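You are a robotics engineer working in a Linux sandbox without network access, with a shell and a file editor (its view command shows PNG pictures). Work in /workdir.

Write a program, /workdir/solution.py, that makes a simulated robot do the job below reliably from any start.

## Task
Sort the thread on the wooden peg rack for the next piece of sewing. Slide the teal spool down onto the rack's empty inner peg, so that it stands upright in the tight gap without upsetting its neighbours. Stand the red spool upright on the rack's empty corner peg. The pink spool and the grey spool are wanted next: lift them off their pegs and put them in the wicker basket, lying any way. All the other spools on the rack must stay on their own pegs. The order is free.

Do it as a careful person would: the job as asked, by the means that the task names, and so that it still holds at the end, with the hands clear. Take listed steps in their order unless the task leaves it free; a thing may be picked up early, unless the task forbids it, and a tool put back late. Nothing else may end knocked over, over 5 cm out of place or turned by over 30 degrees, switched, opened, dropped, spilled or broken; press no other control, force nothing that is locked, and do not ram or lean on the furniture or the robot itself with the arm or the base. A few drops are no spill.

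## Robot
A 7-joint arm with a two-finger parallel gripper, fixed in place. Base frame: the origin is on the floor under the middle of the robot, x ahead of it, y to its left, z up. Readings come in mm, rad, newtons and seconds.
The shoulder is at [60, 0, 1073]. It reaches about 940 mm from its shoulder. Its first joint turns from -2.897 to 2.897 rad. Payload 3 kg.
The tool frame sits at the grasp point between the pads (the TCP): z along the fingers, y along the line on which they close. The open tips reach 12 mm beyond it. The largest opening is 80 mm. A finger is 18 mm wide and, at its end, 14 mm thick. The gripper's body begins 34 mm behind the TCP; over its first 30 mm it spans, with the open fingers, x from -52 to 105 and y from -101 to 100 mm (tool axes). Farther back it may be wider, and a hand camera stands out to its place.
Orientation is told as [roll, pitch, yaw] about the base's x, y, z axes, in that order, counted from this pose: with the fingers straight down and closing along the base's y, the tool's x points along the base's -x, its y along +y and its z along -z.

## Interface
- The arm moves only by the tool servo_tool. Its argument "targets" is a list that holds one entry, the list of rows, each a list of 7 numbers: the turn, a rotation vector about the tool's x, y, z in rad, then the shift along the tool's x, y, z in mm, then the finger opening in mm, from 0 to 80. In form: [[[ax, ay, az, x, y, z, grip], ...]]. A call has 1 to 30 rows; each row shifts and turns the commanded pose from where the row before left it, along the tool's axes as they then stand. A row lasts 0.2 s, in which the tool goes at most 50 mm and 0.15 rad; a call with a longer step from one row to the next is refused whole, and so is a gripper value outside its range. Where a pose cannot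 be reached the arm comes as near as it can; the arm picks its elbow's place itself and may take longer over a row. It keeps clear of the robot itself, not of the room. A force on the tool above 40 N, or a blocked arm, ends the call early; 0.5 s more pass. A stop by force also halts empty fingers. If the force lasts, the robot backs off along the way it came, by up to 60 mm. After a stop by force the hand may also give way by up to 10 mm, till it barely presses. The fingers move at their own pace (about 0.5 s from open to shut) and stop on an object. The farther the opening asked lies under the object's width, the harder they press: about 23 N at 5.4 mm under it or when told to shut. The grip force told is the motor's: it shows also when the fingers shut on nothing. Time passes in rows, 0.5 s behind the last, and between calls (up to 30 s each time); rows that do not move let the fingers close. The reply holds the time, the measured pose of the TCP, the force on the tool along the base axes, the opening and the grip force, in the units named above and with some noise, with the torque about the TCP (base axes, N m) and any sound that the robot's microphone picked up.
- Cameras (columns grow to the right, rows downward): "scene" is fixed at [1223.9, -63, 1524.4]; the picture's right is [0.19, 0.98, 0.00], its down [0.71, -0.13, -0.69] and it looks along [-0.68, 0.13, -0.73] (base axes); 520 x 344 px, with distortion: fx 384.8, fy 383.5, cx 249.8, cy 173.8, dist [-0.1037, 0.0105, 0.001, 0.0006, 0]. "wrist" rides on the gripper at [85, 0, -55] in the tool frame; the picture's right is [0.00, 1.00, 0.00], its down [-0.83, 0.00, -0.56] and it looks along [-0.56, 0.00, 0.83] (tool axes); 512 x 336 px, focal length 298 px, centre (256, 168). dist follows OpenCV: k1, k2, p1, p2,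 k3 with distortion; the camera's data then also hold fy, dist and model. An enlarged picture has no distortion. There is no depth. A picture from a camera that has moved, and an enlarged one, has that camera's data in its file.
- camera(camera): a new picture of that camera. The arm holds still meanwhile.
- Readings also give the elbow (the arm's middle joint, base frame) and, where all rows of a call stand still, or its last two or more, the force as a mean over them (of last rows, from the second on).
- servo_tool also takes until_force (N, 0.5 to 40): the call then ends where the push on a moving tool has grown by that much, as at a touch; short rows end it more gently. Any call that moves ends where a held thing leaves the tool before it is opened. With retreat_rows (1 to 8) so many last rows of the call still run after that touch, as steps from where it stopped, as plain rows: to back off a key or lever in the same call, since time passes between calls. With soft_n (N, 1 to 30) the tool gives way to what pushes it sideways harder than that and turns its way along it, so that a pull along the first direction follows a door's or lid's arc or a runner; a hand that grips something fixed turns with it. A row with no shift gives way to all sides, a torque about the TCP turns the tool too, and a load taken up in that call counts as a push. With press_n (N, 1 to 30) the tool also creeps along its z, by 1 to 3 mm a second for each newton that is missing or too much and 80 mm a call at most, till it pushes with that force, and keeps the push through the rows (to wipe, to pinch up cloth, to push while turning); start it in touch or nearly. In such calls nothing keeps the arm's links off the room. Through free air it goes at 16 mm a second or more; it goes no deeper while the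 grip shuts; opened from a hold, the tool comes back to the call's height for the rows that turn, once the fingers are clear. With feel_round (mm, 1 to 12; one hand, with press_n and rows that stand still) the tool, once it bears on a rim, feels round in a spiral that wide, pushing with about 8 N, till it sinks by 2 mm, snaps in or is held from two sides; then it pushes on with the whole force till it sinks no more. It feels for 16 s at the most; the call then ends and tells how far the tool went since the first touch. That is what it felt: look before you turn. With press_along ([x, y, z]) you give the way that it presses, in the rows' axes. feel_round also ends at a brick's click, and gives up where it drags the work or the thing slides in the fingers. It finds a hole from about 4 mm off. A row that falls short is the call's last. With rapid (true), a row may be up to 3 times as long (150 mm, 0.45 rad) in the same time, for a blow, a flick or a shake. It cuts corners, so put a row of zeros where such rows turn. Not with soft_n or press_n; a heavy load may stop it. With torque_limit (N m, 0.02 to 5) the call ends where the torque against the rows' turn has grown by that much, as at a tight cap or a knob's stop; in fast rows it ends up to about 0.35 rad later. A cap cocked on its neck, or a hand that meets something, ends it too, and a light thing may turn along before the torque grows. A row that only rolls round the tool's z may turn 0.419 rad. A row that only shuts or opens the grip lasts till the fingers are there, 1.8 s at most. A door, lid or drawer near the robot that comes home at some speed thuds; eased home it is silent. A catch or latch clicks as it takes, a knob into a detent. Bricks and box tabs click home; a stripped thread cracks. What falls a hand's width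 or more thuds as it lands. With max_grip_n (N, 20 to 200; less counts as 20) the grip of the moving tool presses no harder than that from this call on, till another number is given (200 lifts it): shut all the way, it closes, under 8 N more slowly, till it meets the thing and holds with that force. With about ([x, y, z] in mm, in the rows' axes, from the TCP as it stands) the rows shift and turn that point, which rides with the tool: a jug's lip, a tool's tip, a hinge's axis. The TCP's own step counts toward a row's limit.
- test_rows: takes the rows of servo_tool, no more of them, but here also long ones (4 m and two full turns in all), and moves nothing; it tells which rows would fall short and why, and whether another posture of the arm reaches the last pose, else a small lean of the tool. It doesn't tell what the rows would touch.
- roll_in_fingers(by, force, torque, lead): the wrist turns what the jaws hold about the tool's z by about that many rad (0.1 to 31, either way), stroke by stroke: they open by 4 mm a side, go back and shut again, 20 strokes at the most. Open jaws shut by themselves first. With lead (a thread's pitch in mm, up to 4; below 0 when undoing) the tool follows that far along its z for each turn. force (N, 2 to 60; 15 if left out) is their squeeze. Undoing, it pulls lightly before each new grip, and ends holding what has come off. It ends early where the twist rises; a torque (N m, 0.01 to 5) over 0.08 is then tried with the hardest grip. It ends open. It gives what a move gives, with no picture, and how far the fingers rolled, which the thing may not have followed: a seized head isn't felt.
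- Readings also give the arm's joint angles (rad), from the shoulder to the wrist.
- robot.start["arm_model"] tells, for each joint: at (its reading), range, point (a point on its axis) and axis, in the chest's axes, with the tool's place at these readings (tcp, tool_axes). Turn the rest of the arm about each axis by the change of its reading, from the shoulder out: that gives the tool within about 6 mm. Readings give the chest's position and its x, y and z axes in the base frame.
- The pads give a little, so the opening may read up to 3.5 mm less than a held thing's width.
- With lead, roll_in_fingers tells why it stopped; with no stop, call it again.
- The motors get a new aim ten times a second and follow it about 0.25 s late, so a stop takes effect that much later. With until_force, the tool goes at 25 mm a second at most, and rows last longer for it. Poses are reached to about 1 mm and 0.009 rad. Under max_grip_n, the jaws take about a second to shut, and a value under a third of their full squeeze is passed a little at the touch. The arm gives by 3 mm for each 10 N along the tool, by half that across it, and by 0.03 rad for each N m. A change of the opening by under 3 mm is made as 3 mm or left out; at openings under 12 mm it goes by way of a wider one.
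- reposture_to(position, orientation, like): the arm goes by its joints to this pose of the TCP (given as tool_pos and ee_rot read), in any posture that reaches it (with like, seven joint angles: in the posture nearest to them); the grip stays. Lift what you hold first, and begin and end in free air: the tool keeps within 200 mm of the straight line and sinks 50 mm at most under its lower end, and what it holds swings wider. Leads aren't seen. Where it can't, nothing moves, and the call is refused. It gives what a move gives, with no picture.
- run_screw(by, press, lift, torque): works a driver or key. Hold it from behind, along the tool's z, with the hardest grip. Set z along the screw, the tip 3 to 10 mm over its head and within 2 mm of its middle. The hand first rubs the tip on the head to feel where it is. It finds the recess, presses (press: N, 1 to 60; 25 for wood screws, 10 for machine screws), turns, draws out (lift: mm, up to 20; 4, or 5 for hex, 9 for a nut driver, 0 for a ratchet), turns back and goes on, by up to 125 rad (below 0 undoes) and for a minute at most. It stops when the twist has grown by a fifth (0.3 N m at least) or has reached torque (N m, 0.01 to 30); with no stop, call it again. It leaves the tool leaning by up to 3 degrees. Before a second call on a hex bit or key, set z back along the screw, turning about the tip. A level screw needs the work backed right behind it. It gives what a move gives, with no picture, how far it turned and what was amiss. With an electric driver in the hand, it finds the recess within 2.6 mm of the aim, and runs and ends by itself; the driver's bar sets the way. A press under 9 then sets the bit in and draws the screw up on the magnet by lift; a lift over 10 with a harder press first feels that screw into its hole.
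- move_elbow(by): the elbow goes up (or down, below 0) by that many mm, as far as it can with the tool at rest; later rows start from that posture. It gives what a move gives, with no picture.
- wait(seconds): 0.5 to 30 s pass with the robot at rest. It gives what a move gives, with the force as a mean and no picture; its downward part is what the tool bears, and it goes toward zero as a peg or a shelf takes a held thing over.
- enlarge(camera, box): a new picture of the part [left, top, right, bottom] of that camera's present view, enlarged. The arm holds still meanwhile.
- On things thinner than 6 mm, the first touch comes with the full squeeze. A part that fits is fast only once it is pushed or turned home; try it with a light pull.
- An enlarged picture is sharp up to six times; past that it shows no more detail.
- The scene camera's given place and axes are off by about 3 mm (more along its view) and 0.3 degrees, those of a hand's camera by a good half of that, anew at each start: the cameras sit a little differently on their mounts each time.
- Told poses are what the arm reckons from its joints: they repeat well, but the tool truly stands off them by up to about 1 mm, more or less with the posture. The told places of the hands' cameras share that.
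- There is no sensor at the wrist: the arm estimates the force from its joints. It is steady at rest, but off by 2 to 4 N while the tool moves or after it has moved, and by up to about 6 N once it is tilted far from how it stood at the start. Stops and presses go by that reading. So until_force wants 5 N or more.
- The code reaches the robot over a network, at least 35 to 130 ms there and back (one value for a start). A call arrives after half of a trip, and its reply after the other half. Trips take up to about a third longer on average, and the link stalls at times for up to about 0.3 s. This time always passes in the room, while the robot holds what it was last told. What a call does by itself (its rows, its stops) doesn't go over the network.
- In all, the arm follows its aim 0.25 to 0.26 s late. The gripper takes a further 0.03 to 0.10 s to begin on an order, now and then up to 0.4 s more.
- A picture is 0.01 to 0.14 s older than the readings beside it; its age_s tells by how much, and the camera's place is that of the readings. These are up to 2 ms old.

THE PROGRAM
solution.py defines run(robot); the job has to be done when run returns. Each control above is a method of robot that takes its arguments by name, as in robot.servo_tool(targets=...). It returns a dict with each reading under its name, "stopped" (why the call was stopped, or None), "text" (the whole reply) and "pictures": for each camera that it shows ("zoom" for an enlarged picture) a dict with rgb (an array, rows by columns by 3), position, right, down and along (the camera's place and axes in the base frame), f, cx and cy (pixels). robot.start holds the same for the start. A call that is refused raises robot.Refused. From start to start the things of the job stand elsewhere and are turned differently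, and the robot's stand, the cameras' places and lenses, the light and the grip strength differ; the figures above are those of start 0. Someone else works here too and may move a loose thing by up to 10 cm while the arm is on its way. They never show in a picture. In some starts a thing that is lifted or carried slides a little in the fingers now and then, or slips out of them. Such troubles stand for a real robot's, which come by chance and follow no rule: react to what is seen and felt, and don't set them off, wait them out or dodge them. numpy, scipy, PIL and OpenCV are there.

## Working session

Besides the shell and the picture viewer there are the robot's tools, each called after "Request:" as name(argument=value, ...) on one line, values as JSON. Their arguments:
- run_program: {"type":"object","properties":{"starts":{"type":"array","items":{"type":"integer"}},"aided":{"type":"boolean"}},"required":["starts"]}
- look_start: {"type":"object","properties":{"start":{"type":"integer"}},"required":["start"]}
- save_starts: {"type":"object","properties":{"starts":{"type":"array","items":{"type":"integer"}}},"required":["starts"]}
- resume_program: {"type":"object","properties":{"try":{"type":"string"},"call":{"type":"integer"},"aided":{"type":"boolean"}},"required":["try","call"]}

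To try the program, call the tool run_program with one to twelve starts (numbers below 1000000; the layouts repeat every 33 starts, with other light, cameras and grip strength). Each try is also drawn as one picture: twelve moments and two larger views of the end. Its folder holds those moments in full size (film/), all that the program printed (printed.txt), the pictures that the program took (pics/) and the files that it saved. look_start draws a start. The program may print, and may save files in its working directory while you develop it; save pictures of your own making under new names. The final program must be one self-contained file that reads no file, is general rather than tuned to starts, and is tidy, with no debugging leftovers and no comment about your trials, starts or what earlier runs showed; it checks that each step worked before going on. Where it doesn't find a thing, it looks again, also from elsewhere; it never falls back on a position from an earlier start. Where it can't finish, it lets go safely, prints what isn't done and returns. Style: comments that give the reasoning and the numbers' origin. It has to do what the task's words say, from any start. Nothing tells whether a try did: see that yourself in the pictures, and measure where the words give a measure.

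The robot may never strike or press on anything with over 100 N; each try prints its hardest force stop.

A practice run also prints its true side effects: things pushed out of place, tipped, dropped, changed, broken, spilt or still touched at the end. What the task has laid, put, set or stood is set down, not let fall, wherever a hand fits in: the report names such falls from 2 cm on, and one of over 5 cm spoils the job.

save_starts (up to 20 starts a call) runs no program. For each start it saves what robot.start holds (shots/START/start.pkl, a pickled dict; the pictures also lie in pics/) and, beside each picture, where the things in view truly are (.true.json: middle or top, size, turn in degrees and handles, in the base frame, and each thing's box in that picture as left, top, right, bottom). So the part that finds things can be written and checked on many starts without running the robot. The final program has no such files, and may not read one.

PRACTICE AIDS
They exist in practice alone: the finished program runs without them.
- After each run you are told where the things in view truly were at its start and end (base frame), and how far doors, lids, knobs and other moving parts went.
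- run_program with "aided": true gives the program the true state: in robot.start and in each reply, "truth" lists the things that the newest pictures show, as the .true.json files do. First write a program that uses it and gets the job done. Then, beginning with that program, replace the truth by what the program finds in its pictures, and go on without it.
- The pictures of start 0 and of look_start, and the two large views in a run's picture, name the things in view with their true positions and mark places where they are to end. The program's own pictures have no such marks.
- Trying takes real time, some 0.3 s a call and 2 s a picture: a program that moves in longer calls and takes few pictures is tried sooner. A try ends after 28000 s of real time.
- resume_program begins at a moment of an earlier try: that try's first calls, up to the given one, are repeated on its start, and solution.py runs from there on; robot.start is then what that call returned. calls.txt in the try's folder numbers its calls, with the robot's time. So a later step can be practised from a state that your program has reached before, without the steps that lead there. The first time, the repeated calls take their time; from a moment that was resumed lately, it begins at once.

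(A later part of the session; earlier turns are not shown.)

```bash
cd /workdir; cat src/e_world.py src/f_plan.py
```

```text
# ------------------------------------------------------------------------------------------------
# What stands on the table, and where the hand fits in between
# ------------------------------------------------------------------------------------------------
CELL, MAP_HALF = 5.0, 1050.0        # the map of bare table covers all that the arm reaches
CLUTTER_TOP = TABLE_Z + 40          # taken for all small things of unknown kind; the pedal has 35


class World:
    """The rack, the basket, the spools, and where the table has been seen to be bare."""

    def __init__(self):
        self.rack = self.basket = None
        self.spools = {}            # by name for those to be sorted, else by place
        self.table_colour = None    # in log RGB
        axis = np.arange(-MAP_HALF, MAP_HALF + 1, CELL)
        self.cells = np.stack(np.meshgrid(axis, axis, indexing="ij"), -1)
        self.bare = np.zeros(self.cells.shape[:2], bool)

    def peg(self, index):
        return to_base(self.rack, PEGS[index])

    def peg_under(self, spool):
        """The index of the peg on which a spool is seated, or None."""
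        seats = at_height(to_base(self.rack, PEGS), BOARD_Z + SPOOL_H / 2)
        gaps = norm(seats - spool.centre)
        return int(gaps.argmin()) if gaps.min() < 3 and is_on_end(spool) else None

    def move_rack(self, rack):
        self.move_along([key for key, s in self.spools.items() if self.peg_under(s) is not None],
                        self.rack, rack)
        self.rack = rack

    def move_basket(self, basket):
        if self.basket is not None:
            basket[2] = self.basket[2] + wrap(2 * (basket[2] - self.basket[2])) / 2     # it is symmetric
            self.move_along([key for key, s in self.spools.items() if self.outside_basket(s.centre) < 0],
                            self.basket, basket)
        self.basket = basket

    def move_along(self, keys, old, new):
        for key in keys:
            centre, axis = self.spools[key]
            self.spools[key] = Spool(at_height(to_base(new, to_frame(old, centre)), centre[2]), axis)

    def outside_basket(self, xy):
        return outside_box(to_frame(self.basket, xy), BASKET_HALF, BASKET_CORNER)

    def support(self, xy):
        if outside_box(to_frame(self.rack, xy), BOARD_HALF) < 0:
            return BOARD_Z
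        return BASKET_FLOOR if self.outside_basket(xy) < 0 else TABLE_Z

    def free_pegs(self, name):
        """The pegs that bear no spool, or only the named one."""
        return set(range(len(PEGS))) - {self.peg_under(spool) for spool in self.others(name)}

    def others(self, name):
        return [spool for key, spool in self.spools.items() if key != name]

    def note_bare(self, view):
        """Whatever stands on the table hides it there from every side, so one glimpse is enough."""
        gap = view.log_colour(1.0) - self.table_colour
        brightness = gap.mean(2)
        like_table = (norm(gap - brightness[..., None]) < 0.085) & (np.abs(brightness + 0.1) < 0.6)
        cells = at_height(self.cells, TABLE_Z)
        near = norm(cells - view.position) < 650        # from farther off, small things blur away
        self.bare |= near & (view.sample(cells, view.masked(like_table)) > 0.8)

    def clutter(self, name):
        """A function giving the distance to all that is neither bare table nor a known thing."""
        known = np.min([gap for gap, _ in self.prisms(self.cells, None)], axis=0) < 15
        free = self.bare | known
        if name in self.spools:     # it may have hidden the table around it in every picture
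            free |= norm(self.cells - self.spools[name].centre[:2]) < SPOOL_H
        free = ~ndimage.binary_opening(~free, np.ones((2, 2)))      # specks are noise
        distances = CELL * (ndimage.distance_transform_edt(free) - ndimage.distance_transform_edt(~free))
        return lambda xy: ndimage.map_coordinates(
            distances, np.moveaxis(xy[..., :2] + MAP_HALF, -1, 0) / CELL, order=1, mode="nearest")

    def prisms(self, points, name):
        """All known things but one spool, as (level distance of the points, height of the top).

        The hand comes and goes straight from above, so what is under a top does not matter.
        """
        xy = points[..., :2]
        yield outside_box(to_frame(self.rack, xy), BOARD_HALF), BOARD_Z
        for index in self.free_pegs(name):
            yield norm(xy - self.peg(index)) - PEG_R, PEG_TOP
        for spool in self.others(name):
            half = spool.axis[:2] * SPOOL_H / 2
            offset = xy - spool.centre[:2]
            along = np.clip(offset @ half / max(half @ half, 1e-6), -1, 1)
            yield norm(offset - along[..., None] * half) - SPOOL_R, spool_points(spool)[:, 2].max()
        outside = self.outside_basket(xy)
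        yield outside, BASKET_FLOOR
        for drop in (0, 50):        # the sloping wall as two steps
            half = (BASKET_WALL + BASKET_TAPER * (drop + 50)) / 2
            yield np.abs(outside + half) - half, BASKET_RIM - drop

    def clearance(self, points, name):
        """The least distance of each set of points from the table and all known things but one."""
        z = points[..., 2]
        gaps = z - TABLE_Z
        for gap, top in self.prisms(points, name):
            gaps = np.minimum(gaps, beyond(gap, z - top))
        return gaps.min(-1)

    def room(self, points, name, clutter):
        """Clearance, and a rating that also shuns clutter. More than 20 mm is no further gain."""
        clearance = self.clearance(points, name)
        unknown = beyond(clutter(points), points[..., 2] - CLUTTER_TOP).min(-1)
        return clearance, np.minimum(clearance, 20) + 0.4 * np.clip(unknown, -20, 20)

    def exposure(self, xy, name, clutter):
        """Grows near other things and the table's edge, where a falling spool would do harm."""
        gaps = [gap for gap, top in self.prisms(xy, name) if top > BASKET_FLOOR]
        near = np.exp(-np.maximum(gaps, 0) / 25).sum(0)
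        return near + 4 * np.exp(-np.maximum(clutter(xy), 0) / 35)
# ------------------------------------------------------------------------------------------------
# Planning. A held spool is told in the tool's frame.
# ------------------------------------------------------------------------------------------------
GRIP_DEPTH = 4.0        # the TCP under a spool's top: deeper, and the camera would lose its bore
TIGHT_OPENING = 32.0    # leaves 4 mm to the spool, and 4 mm to its neighbour in the other row
WIDE_OPENING = 50.0
LEAST_ROOM = 2.0        # about twice the error in the places of the hand and the things
HEADROOM = 20.0         # under a carried spool: the 16 mm that the pads overlap it, and a margin
HEADINGS = np.radians(np.arange(0, 360, 10))
# At leans beyond these the camera or the housing meets the table before a spool stands on it.
STANDING_LEANS = np.radians((-46, 60))


def in_hand(spool, position, axes):
    return Spool(np.einsum("...i,...ij", spool.centre - position, axes), spool.axis @ axes)


def upright_lean(held):
    return np.arctan2(held.axis[..., 0], -held.axis[..., 2])


def can_stand(held):
    """Whether a spool is held by its upper part, and so that a lean of the hand sets it upright."""
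    lean = upright_lean(held)
    return (lean > STANDING_LEANS[0]) & (lean < STANDING_LEANS[1]) & (
        np.sum(held.centre * held.axis, -1) < -SPOOL_H / 4)


def ranked(options, rating, allowed, most=10):
    order = np.argsort(-rating)
    return options[order[allowed[order]][:most]]


def turning(poses, now):
    return np.abs(wrist_roll(poses) - wrist_roll(now))


def viewpoint(target, height, heading, lean=0.0):
    """The pose that has the target in the wrist picture's middle, with the camera so high above it."""
    axes = tool_axes(make_pose(target, heading, lean))
    sight = axes @ CAMERA_SIGHT
    return make_pose(target + sight * height / sight[..., 2:] - axes @ CAMERA, heading, lean)


def plan_views(world, target, height, heading, lean):
    """Viewpoints that are free and in reach, those nearest to the wanted one first."""
    turn, rise, tip = np.array(list(itertools.product(HEADINGS, (0, 40, 100), (0, 0.25)))).T
    poses = viewpoint(target, (height + rise)[:, None], heading + turn, lean + tip)
    clearance = world.clearance(carried(poses, hand_points(80)), None)
    # The sewing machine towers behind the rack, so the hand keeps to the robot's side of it.
    depth = to_frame(world.rack, poses)[:, 1]
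    allowed = (clearance > 25) & (ease(poses) > 0) & (depth < 130)
    return ranked(poses, -np.abs(wrap(turn)) - rise / 150 - tip, allowed)


def plan_grasps(world, name, now):
    """Rows of a pose and an opening for taking a spool, the best first."""
    spool = world.spools[name]
    if spool.axis[2] > 0 and is_on_end(spool):
        top = spool.centre + spool.axis * (SPOOL_H / 2 - GRIP_DEPTH)
        leans = np.radians([0, -6, 6, -12, 12, -18, 18])
        poses = make_pose(top, world.rack[2] + HEADINGS[:, None], leans).reshape(-1, 5)
        merit = -60 * np.abs(poses[:, 4])
    else:
        # The fingers close across the axis, near either end or in the middle. They may have to
        # stay a little above the axis to keep clear of what the spool lies on.
        places = (spool.centre + np.c_[[-16, 0, 16]] * spool.axis)[:, None] + np.c_[[0, 3, 6, 8]] * UP
        headings = np.arctan2(spool.axis[1], spool.axis[0]) + np.array([0, np.pi])
        if is_on_end(spool):
            headings = HEADINGS[::3]
        leans = np.radians(np.arange(-30, 61, 5))
        poses = make_pose(places.reshape(-1, 1, 1, 3), headings[:, None], leans).reshape(-1, 5)
        held = in_hand(spool, poses[:, :3], tool_axes(poses))
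        off_axis = norm(np.cross(held.centre, held.axis))
        extreme = np.maximum(np.abs(poses[:, 4]), np.abs(resting_lean(held)))
        merit = 30 * can_stand(held) - 10 * extreme - 0.5 * off_axis
    merit = merit + 0.2 * np.minimum(ease(poses), 20) - 0.5 * turning(poses, now)
    clutter = world.clutter(name)
    options, ratings, allowed = [], [], []
    for opening, bonus in ((WIDE_OPENING, 6), (TIGHT_OPENING, 0)):
        clearance, rating = world.room(carried(poses, hand_points(opening)), name, clutter)
        options.append(np.c_[poses, np.full(len(poses), opening)])
        ratings.append(rating + merit + bonus * (clearance > 5))
        allowed.append((clearance > LEAST_ROOM) & (ease(poses) > 0))
    return ranked(*map(np.concatenate, (options, ratings, allowed)))


def resting_lean(held):
    """The lean for putting a spool down: upright if that can be done, else level."""
    lean = upright_lean(held)
    return np.where(can_stand(held), lean, lean - np.copysign(np.pi / 2, lean))


def setting_poses(held, spots, support, headings):
    """Poses at which a held spool rests on these spots."""
    poses = make_pose(at_height(spots, 0).reshape(-1, 1, 3), headings, resting_lean(held)).reshape(-1, 5)
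    poses[:, :2] -= (tool_axes(poses) @ held.centre)[:, :2]
    poses[:, 2] = support - carried(poses[0], spool_points(held))[:, 2].min()
    return poses


def best_settings(world, name, poses, merit, now):
    clearance, rating = world.room(carried(poses, hand_points(TIGHT_OPENING)), name, world.clutter(name))
    rating = rating + merit + 0.2 * np.minimum(ease(poses), 20) - 0.5 * turning(poses, now)
    return ranked(poses, rating, (clearance > LEAST_ROOM) & (ease(poses) > 0))


def plan_on_peg(world, name, held, peg, now):
    poses = setting_poses(held, world.peg(peg), BOARD_Z, world.rack[2] + HEADINGS)
    # With the camera over the rack, the neighbours that show where the peg is are in view.
    camera_off = norm(carried(poses, CAMERA[None])[:, 0, :2] - world.rack[:2])
    return best_settings(world, name, poses, -0.03 * camera_off, now)


def plan_in_basket(world, name, held, now):
    """Poses for standing a spool in the basket, well away from the spools that are in it."""
    spots = to_base(world.basket, grid(range(-50, 51, 10), range(-56, 57, 8)))
    space = np.min([norm(spots - other.centre[:2]) for other in world.others(name)], axis=0)
    spots, space = spots[space > 2 * SPOOL_R + 8], space[space > 2 * SPOOL_R + 8]
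    headings = world.basket[2] + np.radians([-100, -90, -80, 80, 90, 100])     # it only fits lengthwise
    poses = setting_poses(held, spots, BASKET_FLOOR, headings)
    return best_settings(world, name, poses, 0.6 * np.repeat(np.minimum(space, 90), len(headings)), now)


def plan_on_table(world, name, held, now):
    """Poses for putting a spool down on a bare stretch of table close by."""
    clutter = world.clutter(name)
    spots = world.cells[::3, ::3][world.bare[::3, ::3]]
    spots = spots[np.min([gap for gap, _ in world.prisms(spots, name)], axis=0) > SPOOL_H]
    spots = spots[clutter(spots) > SPOOL_H * 0.75]
    far = np.maximum(norm(spots - SHOULDER[:2]) - 680, 0)      # where the next grasp would be hard
    merit = -30 * world.exposure(spots, name, clutter) - 0.04 * norm(spots - now[:2]) - 0.2 * far
    best = np.argsort(-merit)[:30]
    poses = setting_poses(held, spots[best], TABLE_Z, HEADINGS[::2])
    # A spool laid down with its top toward the robot is the easiest to stand up afterwards.
    outward = np.sum((tool_axes(poses) @ held.axis)[:, :2] * unit(poses[:, :2] - SHOULDER[:2]), -1)
    return best_settings(world, name, poses, np.repeat(merit[best], len(HEADINGS[::2])) - 15 * outward, now)


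def plan_carry(world, name, held, start, goal):
    """Poses that take a held spool round other things where that is short, and else over them."""
    clutter = world.clutter(name)
    straight = np.linspace(start, between(start, goal, 50)[-1], 4)

    def lines(bends, count):
        corners = straight + np.pad(bends.reshape(-1, 2, 2), ((0, 0), (1, 1), (0, 3)))
        legs = np.linspace(corners[:, :-1], corners[:, 1:], count, endpoint=False, axis=2)
        return np.concatenate([legs.reshape(len(corners), -1, 5), corners[:, -1:]], 1)

    def score(bends):
        poses = lines(bends, 10)
        cost = 1 + 6 * world.exposure(poses, name, clutter) + np.maximum(-ease(poses), 0)
        return -np.sum((cost[:, 1:] + cost[:, :-1]) * norm(np.diff(poses[..., :2], axis=1)), 1)

    bends, _ = maximise(score, np.zeros(4), np.full(4, 60.0), draws=150)
    corners = lines(bends[None], 1)[0]
    poses = np.vstack([start] + [between(a, b, 8) for a, b in zip(corners, corners[1:])])
    poses[:, 2] = 0
    points = carried(poses, np.vstack([hand_points(2 * SPOOL_R), spool_points(held)]))
    below = np.where(clutter(points) < 0, CLUTTER_TOP, TABLE_Z)
    for gap, top in world.prisms(points, name):
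        below = np.where(gap < 12, np.maximum(below, top), below)
    needed = (below + HEADROOM - points[..., 2]).max(1)
    # Slopes of 8 mm a step lead up to each height that is needed, and down from it.
    steps = np.arange(len(poses))
    poses[:, 2] = (needed - 8 * np.maximum(np.abs(steps[:, None] - steps) - 1, 0)).max(1)
    poses[-1, 2] = max(poses[-1, 2], goal[2])
    return np.vstack([between(a, b, 15) for a, b in zip([start, *poses], poses)])
```

```bash
cd /workdir; cat src/g_eyes.py src/h_job.py; cat dev/build.sh dev/wrap.py dev/show.py
```

```text
# ------------------------------------------------------------------------------------------------
# Looking about
# ------------------------------------------------------------------------------------------------
HAND_BOX = [156, 150, 356, 336]     # the part of the wrist picture that shows a held spool
# Where to look for a spool, in the rack's frame: in front of the rack, on it, beside and behind it.
SEARCH_SPOTS = np.array([(-130, -130), (130, -130), (0, 0), (260, 0), (-260, 0), (-130, 140),
                         (130, 140), (-390, -190), (-450, 100), (300, -200), (-600, -130)], float)
# Outline scores: a spool in the clear has 0.5 to 0.7, a half hidden one about 0.35.
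HINT, SURE = 0.27, 0.36
PRINTED = 0.12      # the label's print is about 0.3 darker than the end, a plain end's grain 0.04


class Eyes:
    """Moves the wrist camera about and keeps the world up to date with what it sees."""

    def __init__(self, robot, arm, world):
        self.robot, self.arm, self.world = robot, arm, world
        self.correction = np.zeros(6)
        self.white = None       # a spool's end, as the wrist camera sees it

    def look(self, box=None):
        arm = self.arm
        if box is None:
            picture = self.robot.camera(camera="wrist")["pictures"]["wrist"]
        else:
            picture = self.robot.enlarge(camera="wrist", box=box)["pictures"]["zoom"]
        view = View(picture, self.correction)
        view.hidden = view.covered(arm.position + finger_points(arm.width, side) @ arm.axes.T
                                   for side in (-1, 1))
        if self.world.table_colour is not None and box is None:
            self.world.note_bare(view)
        return view

    def zoom(self, view, point):
        """An enlarged picture of the part of the present view around a point."""
        half = np.minimum(45 / view.pixel_size(point) * np.array([1, 0.66]), view.size / 2)
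        middle = np.clip(view.project(point), half, view.size - half)
        return self.look(np.r_[middle - half, middle + half].astype(int).tolist())

    def look_at(self, target, height, heading, lean=0.0):
        """A picture from about this height and heading. None if the hand gets nowhere near."""
        pose = self.arm.first_reachable(plan_views(self.world, target, height, heading, lean),
                                        self.arm.route)
        if pose is None:
            return None
        self.arm.travel(pose)
        return self.look()

    def wide_views(self):
        """The scene picture, then wrist pictures from high up on an arc round the robot."""
        yield View(self.robot.camera(camera="scene")["pictures"]["scene"])
        for bearing in np.radians([25, 50, 75, 100, 0, -25, -50]):
            target = at_height(SHOULDER + 650 * flat(bearing), TABLE_Z)
            self.arm.travel(viewpoint(target, 420, bearing + np.pi))
            yield self.look()

    def survey_rack(self):
        """Finds the rack, calibrates the wrist camera on it, and tells its spools apart."""
        for wide in self.wide_views():
            rack, sightings = find_rack(end_candidates(wide, RACK_TOP), 5), []
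            # From the front, then along the rack from beyond both its ends.
            for spot, height, turn in (((0, -20), 250, -90), ((-55, 0), 170, 180), ((55, 0), 170, 0)):
                if rack is None:
                    break
                target = at_height(to_base(rack, spot), RACK_TOP)
                self.arm.travel(viewpoint(target, height, rack[2] + np.radians(turn)))
                view = self.look()
                ends = find_ends(view, RACK_TOP)
                tops = view.on_plane([end.pixel for end in ends], RACK_TOP)
                rack = rack if sightings else find_rack(tops, 3)
                pairs = [] if rack is None else match_pegs(rack, tops, 6)
                if len(pairs) < 4:
                    break
                sightings.append((view, {peg: ends[i] for i, peg in pairs}))
            if len(sightings) == 3:
                return self.read_rack(rack, sightings)
        raise Setback("the rack is not to be seen")

    def read_rack(self, rack, sightings):
        world, (front, front_ends) = self.world, sightings[0]
        self.correction, world.rack = calibrate(rack, sightings)
        self.white = np.median([end.white for end in front_ends.values()], axis=0)
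        spools = {peg: standing(world.peg(peg), BOARD_Z) for _, ends in sightings for peg in ends}
        colours = {}
        for peg, spool in spools.items():
            samples = np.vstack([thread_samples(view, spool, spools.values()) for view, _ in sightings])
            if len(samples):
                colours[peg] = 100 * np.median(samples, axis=0) / self.white
        names = name_spools(colours)
        if len(names) < 2:
            raise Setback("the pink and the grey spool were not both seen on the rack")
        world.spools = {names.get(peg, peg): spool for peg, spool in spools.items()}
        strip = at_height(to_base(world.rack, grid(range(-150, 151, 10), (-70, -90, -110))), TABLE_Z)
        world.table_colour = np.nanmedian(front.sample(strip, front.log_colour(1.0)), axis=0)
        for view, _ in sightings:
            world.note_bare(view)

    def survey_basket(self):
        """Finds the basket and what stands in it."""
        for wide in self.wide_views():
            rough = spot_basket(wide)
            if rough is not None and self.measure_basket(rough):
                return
        raise Setback("the basket is not to be seen")

    def measure_basket(self, basket):
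        world = self.world
        for _ in range(3):
            # From the robot's side and across the basket, so that it lies lengthwise in the picture.
            heading = world.rack[2] - np.pi / 2 + wrap(2 * (basket[2] - world.rack[2])) / 2
            # The lean makes the camera look nearly straight down, so that the rim is the outline.
            self.arm.travel(viewpoint(at_height(basket, BASKET_RIM), 320, heading, np.radians(22)))
            view = self.look()
            rough = spot_basket(view)
            if rough is None:
                return False
            fitted = fit_basket(view, rough)
            if fitted is not None and norm(fitted[:2] - basket[:2]) < 50:
                break
            basket = rough
        else:
            return False
        world.move_basket(fitted)
        top = BASKET_FLOOR + SPOOL_H
        for end in find_ends(view, top):
            spool = standing(view.on_plane(end.pixel, top), BASKET_FLOOR)
            is_new = all(norm(spool.centre - other.centre) > SPOOL_R for other in world.spools.values())
            # Gaps in the wicker are round and dark too, but the cane is not white.
            if is_new and world.outside_basket(spool.centre) < -25 and min(end.white / self.white) > 0.5:
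                world.spools["in basket", len(world.spools)] = spool
        return True

    def standing_near(self, view, spool):
        """A spool on its end about here, placed exactly by its bore. None if no bore shows."""
        top = self.world.support(spool.centre) + SPOOL_H
        xy = view.on_plane(view.project(spool.centre + UP * SPOOL_H / 2), top)
        end = measure_end(view, xy, top)
        return end and standing(view.on_plane(end.pixel, top), top - SPOOL_H)

    def seated(self, name, view, place):
        """The spool, if it sits on a peg near this place that no other spool has."""
        world = self.world
        for peg in world.free_pegs(name):
            if norm(world.peg(peg) - place[:2]) < 60:
                spool = self.standing_near(view, standing(world.peg(peg), BOARD_Z))
                if spool and world.peg_under(spool) == peg:
                    return spool
        return None

    def with_label(self, name, spool, views):
        """Turns a spool's axis to the labelled end, which each view may or may not show."""
        evidence = 0
        for view in views:
            fitted, quality = self.fit(name, [view], spool, (CLOSE, FINE))
            for sign in (-1, 1):
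                dark = print_on_end(view, fitted, sign) if quality > HINT else None
                evidence += 0 if dark is None else sign * np.clip(dark - PRINTED, -0.08, 0.16)
        return Spool(spool.centre, spool.axis * (-1 if evidence < 0 else 1))

    def fit(self, name, views, spool, stages, *penalty):
        return fit_spool(views, name, self.white, self.world.others(name), spool, stages, *penalty)

    def guesses(self, name, view, place, within):
        """The two likeliest poses of the spool near a place in a picture."""
        found = spot_spools(view, name, self.white, self.world.others(name), place, within)
        return [spool for quality, spool in found if quality > HINT][:2]

    def inspect(self, name, place):
        """Looks closely for the spool near a place. None if it is not there."""
        view = self.look_at(place, 150, self.arm.pose[3])
        if view is None:
            return None
        spool = self.seated(name, view, place)
        if spool:
            return spool
        guesses = self.guesses(name, view, place, 130)
        for guess in guesses[:1]:
            spool = abs(guess.axis[2]) > 0.95 and self.standing_near(view, guess)
            if spool and norm(spool.centre - guess.centre) < 25:
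                return self.with_label(name, spool, [self.zoom(view, spool.centre)])
        # Any other pose takes more views: low ones onto both its ends, which also show the label.
        for guess in guesses:
            views, zooms = [view], []
            for turn in (0, np.pi):
                heading = np.arctan2(guess.axis[1], guess.axis[0]) + turn
                more = self.look_at(guess.centre, 120, heading, np.radians(-12))
                if more:
                    views.append(more)
                    zooms.append(self.zoom(more, guess.centre))
            spool, quality = self.fit(name, views, guess, (WIDE, ROUGH, CLOSE))
            if quality > SURE and len(views) > 1:
                return self.with_label(name, spool, zooms)
        return None

    def locate(self, name):
        """Finds a spool: where it was last known to be, and else all round the rack and the basket."""
        world = self.world
        last = world.spools.pop(name, None)
        spots = np.vstack([to_base(world.rack, SEARCH_SPOTS), world.basket[:2]])
        if last:
            spots = np.vstack([last.centre[:2], spots[np.argsort(norm(spots - last.centre[:2]))]])

        def places():
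            if last:
                yield last.centre
            # Looks from the side show what was hidden from the front, or seen only from above.
            for turn, spot in itertools.product(np.radians([-90, 180, 0]), at_height(spots, TABLE_Z)):
                view = self.look_at(spot, 280, world.rack[2] + turn)
                if view:
                    yield from (guess.centre for guess in self.guesses(name, view, spot, 260))

        for place in places():
            spool = self.inspect(name, place)
            if spool:
                world.spools[name] = spool
                return True
        return False

    def recheck(self, name):
        """Makes sure from where the hand is that the spool is still in its place."""
        spool, view = self.world.spools[name], self.look()
        seen = self.standing_near(view, spool) if is_on_end(spool) else None
        if seen is None:
            def strayed(centres, axes):
                return 0.01 * (((centres - spool.centre)[:, 2] / 2) ** 2 + (norm(axes - spool.axis) / 0.08) ** 2)

            seen, quality = self.fit(name, [view], spool, (CLOSE, CLOSE), strayed)
            if quality < HINT or norm(seen.centre - spool.centre) > 5:
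                raise Setback(f"the {name} spool is not where it was")
        self.world.spools[name] = Spool(at_height(seen.centre, spool.centre[2]), spool.axis)

    def read_hand(self, name, held):
        """The held spool's pose in the tool's frame, from a close picture."""
        arm, view = self.arm, self.look(HAND_BOX)

        def unlikely(centres, axes):
            # The pads keep it in the middle and square to them, and it mostly keeps its slant.
            now = in_hand(Spool(centres, axes), arm.position, arm.axes)
            return 0.005 * ((now.centre[:, 1] / 2) ** 2 + (now.axis[:, 1] / 0.02) ** 2
                            + np.log1p((norm(now.axis - held.axis) / 0.04) ** 2))

        guess = Spool(arm.position + arm.axes @ held.centre, arm.axes @ held.axis)
        spool, quality = self.fit(name, [view], guess, (ROUGH, CLOSE, FINE), unlikely)
        return in_hand(spool, arm.position, arm.axes) if quality > HINT else held
# ------------------------------------------------------------------------------------------------
# The job
# ------------------------------------------------------------------------------------------------
ROUNDS = 14     # of finding and moving one spool; a single fall can take three of them


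class Job:
    def __init__(self, robot):
        self.arm, self.world = Arm(robot), World()
        self.eyes = Eyes(robot, self.arm, self.world)
        self.goals = {}     # the peg for each spool, or None for the basket
        self.held = None    # in the tool's frame

    def survey(self):
        self.eyes.survey_rack()
        empty = self.world.free_pegs(None)
        corner, inner = empty & set(CORNER_PEGS), empty - set(CORNER_PEGS)
        if len(corner) != 1 or len(inner) != 1:
            raise Setback("the rack does not show one empty corner peg and one empty inner peg")
        self.eyes.survey_basket()
        # The teal spool is looked for last, as it is the first to be moved.
        self.eyes.locate("red")
        self.goals = {"teal": inner.pop(), "red": corner.pop(), "pink": None, "grey": None}

    def is_home(self, name):
        spool = self.world.spools.get(name)
        if spool is None:
            return False
        if self.goals[name] is None:
            return self.world.outside_basket(spool.centre) < -BASKET_WALL and spool.centre[2] < BASKET_RIM
        return self.world.peg_under(spool) == self.goals[name]

    def pick(self, name):
        arm, world = self.arm, self.world
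        planned_for = world.spools[name].centre
        grasp = arm.first_reachable(plan_grasps(world, name, arm.pose),
                                    lambda row: arm.route(raised(row[:5], 90)) + [row[:5]])
        if grasp is None:
            raise Setback(f"the hand does not fit round the {name} spool")
        pose, arm.opening = grasp[:5], grasp[5]
        # It is looked at again on the way down, the last time with the fingertips just over it.
        for height in (90, 24):
            arm.travel(raised(pose, height))
            self.eyes.recheck(name)
            pose[:3] += world.spools[name].centre - planned_for
            planned_for = world.spools[name].centre
        arm.shift((pose[:3] - arm.position) * (1, 1, 0), 5)
        arm.feel_down(arm.position[2] - pose[2])
        if arm.position[2] > pose[2] + 4:
            raise Setback(f"the hand met something on its way to the {name} spool")
        arm.jaws(0)
        if not arm.holding:
            raise Setback(f"the fingers did not close on the {name} spool")
        # The pads bring it to their middle and square to themselves.
        centre, axis = in_hand(world.spools[name], arm.position, arm.axes)
        self.held = Spool(centre * (1, 0, 1), unit(axis * (1, 0, 1)))

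    def track(self, name):
        """Notes where the held spool is now, which is where to look for it if it is gone."""
        arm = self.arm
        centre = arm.position + arm.axes @ self.held.centre
        if not arm.holding:
            self.held = None
            self.world.spools[name] = standing(centre, self.world.support(centre))
            raise Setback(f"the {name} spool slipped out of the fingers")
        self.world.spools[name] = Spool(centre, arm.axes @ self.held.axis)

    def lowest(self, name):
        self.track(name)
        return spool_points(self.world.spools[name])[:, 2].min()

    def carry(self, name, settings, hover):
        """Takes the held spool to `hover` mm above the first of these poses that can be reached."""
        arm = self.arm
        goal = arm.first_reachable(settings, lambda pose: arm.route(raised(pose, hover)) + [pose])
        if goal is None:
            raise Setback(f"the hand does not fit where the {name} spool is to go")
        arrived = arm.follow(plan_carry(self.world, name, self.held, arm.pose, raised(goal, hover)))
        self.track(name)
        if not arrived:
            raise Setback("the arm did not get where it was sent")
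        self.held = self.eyes.read_hand(name, self.held)

    def let_go(self):
        self.arm.jaws(TIGHT_OPENING)
        self.held = None
        self.arm.shift(UP * 60, 10)

    def set_down(self, name, plan):
        """Puts the held spool down on the table or in the basket, lowering it till it is borne."""
        self.carry(name, plan(self.world, name, self.held, self.arm.pose), HEADROOM)
        support = self.world.support(self.world.spools[name].centre)
        touched = self.arm.feel_down(self.lowest(name) - support + 8)
        if self.lowest(name) > support + 18 or not touched:
            raise Setback(f"the {name} spool did not come to rest where it should")
        self.let_go()

    def put_on_peg(self, name, peg):
        arm, world = self.arm, self.world
        for attempt in range(8):
            self.carry(name, plan_on_peg(world, name, self.held, peg, arm.pose),
                       RACK_TOP + HEADROOM - BOARD_Z)
            untouched = [key for key in world.spools if isinstance(key, int)]
            rack = refit_rack(self.eyes.look(), world.rack, untouched)
            if rack is None:
                raise Setback("the rack is not where it was")
            world.move_rack(rack)
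            if abs(upright_lean(self.held)) > 0.4:
                raise Setback(f"the {name} spool has turned in the fingers")
            if abs(upright_lean(self.held) - arm.pose[4]) > 0.04 and attempt < 4:
                continue
            # The bore has 0.8 mm of play round the peg. After a miss, the aim goes round in a ring.
            aim = at_height(world.peg(peg), PEG_TOP + 5) + 1.2 * min(attempt, 1) * flat(attempt * 2.4)
            for _ in range(4):
                foot = arm.position + arm.axes @ (self.held.centre - self.held.axis * SPOOL_H / 2)
                if norm((aim - foot)[:2]) < 0.6 and foot[2] < aim[2] + 2:
                    break
                arm.shift(aim - foot, 6)
            touched = arm.feel_down(self.lowest(name) - BOARD_Z + 6)
            if self.lowest(name) < (BOARD_Z + PEG_TOP) / 2 and touched:
                return self.let_go()
        raise Setback(f"the {name} spool did not go onto its peg")

    def move_spool(self, name):
        spool = self.world.spools[name]
        self.pick(name)
        if not (is_on_end(spool) and spool.axis[2] > 0):
            self.set_down(name, plan_on_table)
        elif self.goals[name] is None:
            self.set_down(name, plan_in_basket)
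        else:
            self.put_on_peg(name, self.goals[name])

    def clear_off(self, name):
        """Ends with an empty hand in free air. What is still held is set down on the table first."""
        arm = self.arm
        if self.held is not None:
            try:
                self.set_down(name, plan_on_table)
            except Setback:
                if arm.holding:     # then right here, on whatever is under it
                    arm.feel_down(arm.position[2] - TABLE_Z)
        self.held = None
        arm.jaws(min(max(arm.width + 8 * (arm.opening == 0), TIGHT_OPENING), 80))
        arm.shift(UP * max(TRAVEL_Z - arm.position[2], 0), 20)

    def sort(self, name):
        for _ in range(ROUNDS):
            try:
                if not self.eyes.locate(name) or self.is_home(name):
                    return
                self.move_spool(name)
            except Setback as setback:
                print(f"{setback}; looking again")
                self.clear_off(name)


def run(robot):
    job = Job(robot)
    job.survey()
    for name in job.goals:
        job.sort(name)
    job.clear_off(None)
    print({name: bool(job.is_home(name)) for name in job.goals})
#!/bin/bash
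# usage: build.sh [final | extra dev files]
cd /workdir
python3 - "$@" <<'P'
import glob,sys
s='\n\n\n'.join(open(f).read().strip('\n') for f in sorted(glob.glob('src/*.py')))+'\n'
open('dev/core.py','w').write(s)
if sys.argv[1:]!=['final']:
    s+=open('dev/wrap.py').read()+''.join(open(f).read() for f in sys.argv[1:])
compile(s,'solution.py','exec'); open('solution.py','w').write(s); print(len(s.split('\n')),'lines')
P


# ======================= DEV ONLY =======================
import pickle as _pk, sys as _sys, traceback as _tb, time as _time
np.set_printoptions(precision=1, suppress=True, linewidth=220)
_LOG, _NOTES, _JOB = [], [], []
def _f(x):
    if isinstance(x, Spool): return 'S(%s %s)' % (np.round(x.centre, 1), np.round(x.axis, 3).tolist())
    if isinstance(x, (float, np.floating)): return '%.2f' % x
    if isinstance(x, (tuple, list)): return '(' + ', '.join(map(_f, x[:4])) + ')'
    if isinstance(x, View): return 'V%s' % getattr(x, 'n', '?')
    if isinstance(x, np.ndarray): return str(np.round(x, 2).tolist()) if x.size < 8 else 'arr%s' % (x.shape,)
    if isinstance(x, (Job, Eyes, World, Arm)) or callable(x): return ''
    return str(x)[:60]
def _note(*a): _NOTES.append(' '.join(map(str, a)))
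def _stack():
    f = _sys._getframe(2); out = []
    while f:
        if not f.f_code.co_name.startswith(('_', '<')) and f.f_code.co_name not in ('run',) and f.f_globals is globals(): out.append(f.f_code.co_name)
        f = f.f_back
    return '/'.join(out[::-1])
class _Rob:
    def __init__(s, r): s.r = r; s.start = r.start; s.Refused = r.Refused; s.n = 0; s.npic = 0
    def __getattr__(s, k):
        def _call(**kw):
            rep = getattr(s.r, k)(**kw); s.n += 1; st = _stack()
            if k in ('camera', 'enlarge'):
                j = _JOB[0]; pic = list(rep['pictures'].values())[0]
                _LOG.append(dict(tag=st.split('/', 1)[-1], pic=pic, truth=rep.get('truth'), p=j.arm.position, R=j.arm.axes, grip=j.arm.width, cor=j.eyes.correction,
                    spools={n: tuple(t) for n, t in j.world.spools.items()}, rack=j.world.rack, basket=j.world.basket,
                    held=j.held and tuple(j.held), name=_CUR[0], white=j.eyes.white))
                _note('  #%d PIC %d %s' % (s.n, len(_LOG) - 1, st))
            elif k == 'test_rows':
                if 'short' in rep['text']: _note('  #%d test' % s.n, rep['text'][:150])
            else:
                _note('  #%d mv' % s.n, st[-40:], rep['t'], rep['tool_pos'], 'F', rep['force'], 'g', rep['grip_width'], rep['grip_force'], (rep['stopped'] or '')[:70],
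                      *[l[:110] for l in rep['text'].split('\n') if 'heard' in l or 'as far as' in l])
            return rep
        return _call
_CUR = [None]
def _trace(owner, k):
    fn = owner[k] if isinstance(owner, dict) else getattr(owner, k)
    def _w(*a, **kw):
        if k == 'sort': _CUR[0] = a[1]
        if k == 'locate': _CUR[0] = a[1]
        t = _time.process_time()
        try: r = fn(*a, **kw)
        except Setback as e:
            _note(k, 'SETBACK', e); raise
        if k == 'print_on_end' and r is None: return r
        _note(k, *[_f(x) for x in a if _f(x) and not isinstance(x, (list, View))][:2], '->', _f(r), '%.1fs' % (_time.process_time() - t) if _time.process_time() - t > 1.5 else '')
        return r
    if isinstance(owner, dict): owner[k] = _w
    else: setattr(owner, k, _w)
for _k in ('spot_spools', 'fit_basket', 'refit_rack', 'calibrate', 'print_on_end'): _trace(globals(), _k)
for _k in ('inspect', 'locate', 'recheck', 'read_hand'): _trace(Eyes, _k)
for _k in ('pick', 'set_down', 'put_on_peg', 'sort', 'carry'): _trace(Job, _k)
_ns = name_spools
def name_spools(c):
    r = _ns(c); _note('colours', {k: np.round(v).astype(int).tolist() for k, v in sorted(c.items())}, r); return r
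_fs = fit_spool
def fit_spool(*a, **k):
    r = _fs(*a, **k)
    if _sys._getframe(1).f_code.co_name != 'spot_spools': _note('    fit', _f(r))
    return r
_ji = Job.__init__
def _init(s, r): _ji(s, r); _JOB[:] = [s]
Job.__init__ = _init
_run = run
def run(robot):
    try: _run(_Rob(robot))
    except Exception:
        _note(_tb.format_exc()); print(_tb.format_exc()[-700:])
    finally:
        _pk.dump(_LOG, open('log.pkl', 'wb')); open('notes.txt', 'w').write('\n'.join(_NOTES) + '\n')
        if _JOB: cv2.imwrite('bare.png', _JOB[0].world.bare.astype(np.uint8) * 255)
import pickle,sys,cv2,numpy as np,re
# usage: show.py cols scale regex run...
cols=int(sys.argv[1]); sc=float(sys.argv[2]); pat=sys.argv[3]
ims=[]
for run in sys.argv[4:]:
    for i,e in enumerate(pickle.load(open(f'runs/{run}/log.pkl','rb'))):
        if 'pic' in e and re.search(pat,'%d:%s'%(i,e['tag'])):
            im=e['pic']['rgb'][:,:,::-1]
            k=min(520/im.shape[1],344/im.shape[0]); im=cv2.resize(im,None,fx=k,fy=k,interpolation=cv2.INTER_AREA)
            o=np.zeros((346,522,3),np.uint8); o[:im.shape[0],:im.shape[1]]=im[:346,:522]
            o=cv2.resize(o,None,fx=sc,fy=sc,interpolation=cv2.INTER_AREA)
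            cv2.putText(o,'%s %d %s'%(run[-3:],i,e['tag']),(3,14),0,0.45,(0,255,255),1); ims.append(o)
print(len(ims))
while len(ims)%cols: ims.append(ims[0]*0)
cv2.imwrite('dev/t.png',np.vstack([np.hstack(ims[i:i+cols]) for i in range(0,len(ims),cols)]))
```

```bash
cd /workdir; wc runs/012_*/notes.txt; grep -v "mv " runs/012_start3/notes.txt | cut -c1-210 | head -150
```

```text
   767   8111  61210 runs/012_start0/notes.txt
  1060  11246  85670 runs/012_start3/notes.txt
   243   2598  19328 runs/012_start6/notes.txt
  2070  21955 166208 total
  #1 PIC 0 survey/survey_rack/wide_views
  #3 PIC 1 survey/survey_rack/look
  #5 PIC 2 survey/survey_rack/look
  #7 PIC 3 survey/survey_rack/look
calibrate [409.82, 539.99, 0.0] -> ([-0.19, 0.22, 0.83, -0.0, -0.0, -0.0], [410.18, 540.39, 0.0]) 
colours {0: [64, 37, 50], 1: [28, 17, 36], 2: [60, 31, 12], 4: [29, 19, 14], 5: [40, 41, 44], 7: [13, 19, 36], 8: [14, 26, 14], 9: [54, 43, 9], 10: [12, 10, 9], 11: [66, 66, 66]} {0: 'pink', 5: 'grey'}
  #8 PIC 4 survey/survey_basket/wide_views
  #10 PIC 5 survey/survey_basket/measure_basket/look
fit_basket [16.54, 485.21, 0.0] -> [21.45, 480.66, 0.0] 
  #12 PIC 6 survey/survey_basket/measure_basket/look
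fit_basket [21.55, 483.43, 0.0] -> [22.36, 481.76, -0.0] 
  #15 PIC 7 survey/locate/places/look_at/look
spot_spools red [173.75999450683594, 158.67999267578125, 149.2899932861328] -> ((0.71, S([366.2 428.2 772.3] [-0.035, -0.088, 0.996])), (0.19, S([429.6 419.7 768.5] [-0.017, -0.048, 0.999])), (0.10, S([123.1 43
  #18 PIC 8 survey/locate/inspect/look_at/look
spot_spools red [173.75999450683594, 158.67999267578125, 149.2899932861328] -> ((0.75, S([365.2 428.7 770. ] [-0.001, -0.056, 0.998])), (0.20, S([428.5 418.1 769.2] [-0.009, -0.024, 1.0])), (0.06, S([373.6 522.
  #19 PIC 9 survey/locate/inspect/zoom/look
    fit (S([365.2 427.4 771.8] [0.003, -0.03, 1.0]), 0.76)
print_on_end S([365.2 427.4 771.8] [0.003, -0.03, 1.0]) 1 -> 0.32 
inspect red [366.23, 428.17, 772.33] -> S([365.2 425.3 774. ] [0.0, 0.0, 1.0]) 
locate red -> True 2.5s
  #22 PIC 10 sort/locate/places/look_at/look
spot_spools teal [173.75999450683594, 158.67999267578125, 149.2899932861328] -> ((0.72, S([428.9 418.7 770.5] [-0.044, -0.069, 0.997])), (0.11, S([ 54.1 438.  798.4] [0.154, -0.822, 0.548])), (0.11, S([ 93.3 44
  #25 PIC 11 sort/locate/inspect/look_at/look
spot_spools teal [173.75999450683594, 158.67999267578125, 149.2899932861328] -> ((0.75, S([426.2 416.4 772.6] [0.002, -0.062, 0.998]))) 
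  #26 PIC 12 sort/locate/inspect/zoom/look
    fit (S([426.3 416.7 772.3] [-0.001, -0.029, 1.0]), 0.76)
print_on_end S([426.3 416.7 772.3] [-0.001, -0.029, 1.0]) 1 -> 0.32 
inspect teal [428.87, 418.66, 770.45] -> S([426.4 414.6 774. ] [0.0, 0.0, 1.0]) 
locate teal -> True 1.8s
  #29 PIC 13 sort/move_spool/pick/recheck/look
recheck teal -> None 
  #31 PIC 14 sort/move_spool/pick/recheck/look
recheck teal -> None 
pick teal -> None 
  #37 PIC 15 sort/move_spool/put_on_peg/carry/read_hand/look
    fit (S([428.2 516.1 854.2] [0.002, 0.008, 1.0]), 0.71)
read_hand teal S([ 0.2  0.  20. ] [0.0, -0.0, -1.0]) -> S([-1.8 -0.1 21.6] [0.005, -0.005, -1.0]) 
carry teal arr(10, 5) -> None 
  #38 PIC 16 sort/move_spool/put_on_peg/look
refit_rack [410.18, 540.39, 0.0] -> [409.81, 540.58, 0.0] 
  #43 PIC 17 sort/move_spool/put_on_peg/carry/read_hand/look
    fit (S([430.  517.1 856. ] [0.01, 0.017, 1.0]), 0.71)
read_hand teal S([-1.8 -0.1 21.6] [0.005, -0.005, -1.0]) -> S([-2.1 -0.1 21.5] [0.026, -0.007, -1.0]) 
carry teal arr(10, 5) -> None 
  #44 PIC 18 sort/move_spool/put_on_peg/look
refit_rack [409.81, 540.58, 0.0] -> [409.9, 540.54, 0.0] 
  #52 PIC 19 sort/move_spool/put_on_peg/carry/read_hand/look
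    fit (S([429.5 517.2 856.2] [0.004, 0.02, 1.0]), 0.70)
read_hand teal S([-2.1 -0.1 21.5] [0.026, -0.007, -1.0]) -> S([-2.2 -0.  21.8] [0.04, -0.011, -0.999]) 
carry teal arr(10, 5) -> None 
  #53 PIC 20 sort/move_spool/put_on_peg/look
refit_rack [409.9, 540.54, 0.0] -> [410.02, 540.56, 0.0] 
  #59 PIC 21 sort/move_spool/put_on_peg/carry/read_hand/look
    fit (S([429.  517.1 856.5] [0.016, 0.034, 0.999]), 0.67)
read_hand teal S([-2.2 -0.  21.8] [0.04, -0.011, -0.999]) -> S([-3.2 -0.4 21.4] [0.076, -0.013, -0.997]) 
carry teal arr(10, 5) -> None 
  #60 PIC 22 sort/move_spool/put_on_peg/look
refit_rack [410.02, 540.56, 0.0] -> [409.82, 540.6, 0.0] 
  #65 PIC 23 sort/move_spool/put_on_peg/carry/read_hand/look
    fit (S([430.9 517.8 855.6] [0.07, 0.027, 0.997]), 0.69)
read_hand teal S([-3.2 -0.4 21.4] [0.076, -0.013, -0.997]) -> S([-2.  -0.8 22.1] [0.143, 0.027, -0.989]) 
carry teal arr(10, 5) -> None 
  #66 PIC 24 sort/move_spool/put_on_peg/look
refit_rack [409.82, 540.6, 0.0] -> [410.04, 540.63, 0.0] 
  #72 PIC 25 sort/move_spool/put_on_peg/carry/read_hand/look
    fit (S([429.2 516.4 856. ] [0.029, 0.013, 0.999]), 0.68)
read_hand teal S([-2.  -0.8 22.1] [0.143, 0.027, -0.989]) -> S([-2.6 -0.4 22. ] [0.173, 0.007, -0.985]) 
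carry teal arr(10, 5) -> None 
  #73 PIC 26 sort/move_spool/put_on_peg/look
refit_rack [410.04, 540.63, 0.0] -> [409.97, 540.73, 0.0] 
  #78 PIC 27 sort/move_spool/put_on_peg/carry/read_hand/look
    fit (S([429.8 516.9 855.5] [0.01, 0.0, 1.0]), 0.69)
read_hand teal S([-2.6 -0.4 22. ] [0.173, 0.007, -0.985]) -> S([-2.9 -0.2 21.9] [0.176, 0.004, -0.984]) 
carry teal arr(10, 5) -> None 
  #79 PIC 28 sort/move_spool/put_on_peg/look
refit_rack [409.97, 540.73, 0.0] -> [409.76, 540.44, 0.0] 
  #85 PIC 29 sort/move_spool/put_on_peg/carry/read_hand/look
    fit (S([429.8 517.9 856. ] [0.012, 0.004, 1.0]), 0.69)
read_hand teal S([-2.9 -0.2 21.9] [0.176, 0.004, -0.984]) -> S([-2.6 -0.7 21.4] [0.18, 0.003, -0.984]) 
carry teal arr(10, 5) -> None 
  #86 PIC 30 sort/move_spool/put_on_peg/look
refit_rack [409.76, 540.44, 0.0] -> [409.96, 540.63, 0.0] 
put_on_peg SETBACK the teal spool did not go onto its peg
  #91 PIC 31 sort/clear_off/set_down/carry/read_hand/look
    fit (S([480.4 419.9 794.6] [0.0, 0.002, 1.0]), 0.66)
read_hand teal S([-2.6 -0.7 21.4] [0.18, 0.003, -0.984]) -> S([-2.5 -0.8 21.1] [0.181, -0.0, -0.983]) 
carry teal arr(10, 5) -> None 
set_down teal -> None 
  #99 PIC 32 sort/locate/inspect/look_at/look
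spot_spools teal [173.75999450683594, 158.67999267578125, 149.2899932861328] -> ((0.71, S([480.2 420.6 771.4] [0.053, 0.016, 0.998]))) 
  #100 PIC 33 sort/locate/inspect/zoom/look
    fit (S([480.9 420.9 772.4] [0.029, 0.011, 1.0]), 0.76)
print_on_end S([480.9 420.9 772.4] [0.029, 0.011, 1.0]) 1 -> 0.30 
inspect teal [480.6, 420.69, 773.1] -> S([482.6 421.6 774. ] [0.0, 0.0, 1.0]) 
locate teal -> True 
  #103 PIC 34 sort/move_spool/pick/recheck/look
recheck teal -> None 
  #105 PIC 35 sort/move_spool/pick/recheck/look
recheck teal -> None 
pick teal -> None 
  #111 PIC 36 sort/move_spool/put_on_peg/carry/read_hand/look
    fit (S([429.1 519.9 854.6] [0.011, -0.006, 1.0]), 0.72)
read_hand teal S([-0.3 -0.  20. ] [0.002, -0.0, -1.0]) -> S([-2.5 -1.4 20.8] [0.017, -0.005, -1.0]) 
carry teal arr(10, 5) -> None 
  #112 PIC 37 sort/move_spool/put_on_peg/look
refit_rack [409.96, 540.63, 0.0] -> [410.62, 540.74, 0.0] 
  #117 PIC 38 sort/move_spool/put_on_peg/carry/read_hand/look
    fit (S([430.8 520.4 855.6] [0.008, -0.003, 1.0]), 0.60)
read_hand teal S([-2.5 -1.4 20.8] [0.017, -0.005, -1.0]) -> S([-4.4 -0.2 21.3] [0.013, -0.004, -1.0]) 
carry teal arr(10, 5) -> None 
  #118 PIC 39 sort/move_spool/put_on_peg/look
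refit_rack [410.62, 540.74, 0.0] -> [410.78, 540.21, 0.01] 
  #123 PIC 40 sort/move_spool/put_on_peg/carry/read_hand/look
    fit (S([430.8 516.4 856.8] [0.001, -0.003, 1.0]), 0.60)
read_hand teal S([-4.4 -0.2 21.3] [0.013, -0.004, -1.0]) -> S([-4.2 -0.  20.3] [0.017, -0.008, -1.0]) 
carry teal arr(10, 5) -> None 
  #124 PIC 41 sort/move_spool/put_on_peg/look
refit_rack [410.78, 540.21, 0.01] -> [410.61, 540.06, 0.0] 
  #130 PIC 42 sort/move_spool/put_on_peg/carry/read_hand/look
    fit (S([430.2 517.2 855.5] [0.001, 0.001, 1.0]), 0.59)
read_hand teal S([-4.2 -0.  20.3] [0.017, -0.008, -1.0]) -> S([-4.2  0.1 20.8] [0.015, -0.002, -1.0]) 
carry teal arr(10, 5) -> None 
  #131 PIC 43 sort/move_spool/put_on_peg/look
refit_rack [410.61, 540.06, 0.0] -> [410.65, 540.42, 0.0] 
put_on_peg teal 3 -> None 2.1s
  #139 PIC 44 sort/locate/inspect/look_at/look
inspect teal [432.03, 519.41, 786.88] -> S([429.4 517.7 788. ] [0.0, 0.0, 1.0]) 
locate teal -> True 
sort teal -> None 10.9s
  #142 PIC 45 sort/locate/inspect/look_at/look
spot_spools red [173.75999450683594, 158.67999267578125, 149.2899932861328] -> ((0.74, S([367.1 426.  772.1] [-0.063, -0.025, 0.998]))) 
  #143 PIC 46 sort/locate/inspect/zoom/look
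    fit (S([366.9 425.8 772.3] [-0.029, -0.016, 0.999]), 0.75)
print_on_end S([366.9 425.8 772.3] [-0.029, -0.016, 0.999]) 1 -> 0.32 
inspect red [365.19, 425.33, 774.0] -> S([365.2 424.9 774. ] [0.0, 0.0, 1.0]) 
locate red -> True 
  #146 PIC 47 sort/move_spool/pick/recheck/look
recheck red -> None 
  #148 PIC 48 sort/move_spool/pick/recheck/look
recheck red -> None 
pick red -> None 
carry SETBACK the red spool slipped out of the fingers
put_on_peg SETBACK the red spool slipped out of the fingers
  #158 PIC 49 sort/locate/inspect/look_at/look
spot_spools red [173.75999450683594, 158.67999267578125, 149.2899932861328] -> ((0.75, S([310.3 445.9 770.9] [-0.022, -0.054, 0.998]))) 
  #159 PIC 50 sort/locate/inspect/zoom/look
    fit (S([310.1 445.6 771.3] [-0.011, -0.026, 1.0]), 0.73)
print_on_end S([310.1 445.6 771.3] [-0.011, -0.026, 1.0]) 1 -> 0.32 
inspect red [293.59, 448.68, 774.0] -> S([309.1 443.3 774. ] [0.0, 0.0, 1.0]) 
locate red -> True 
```

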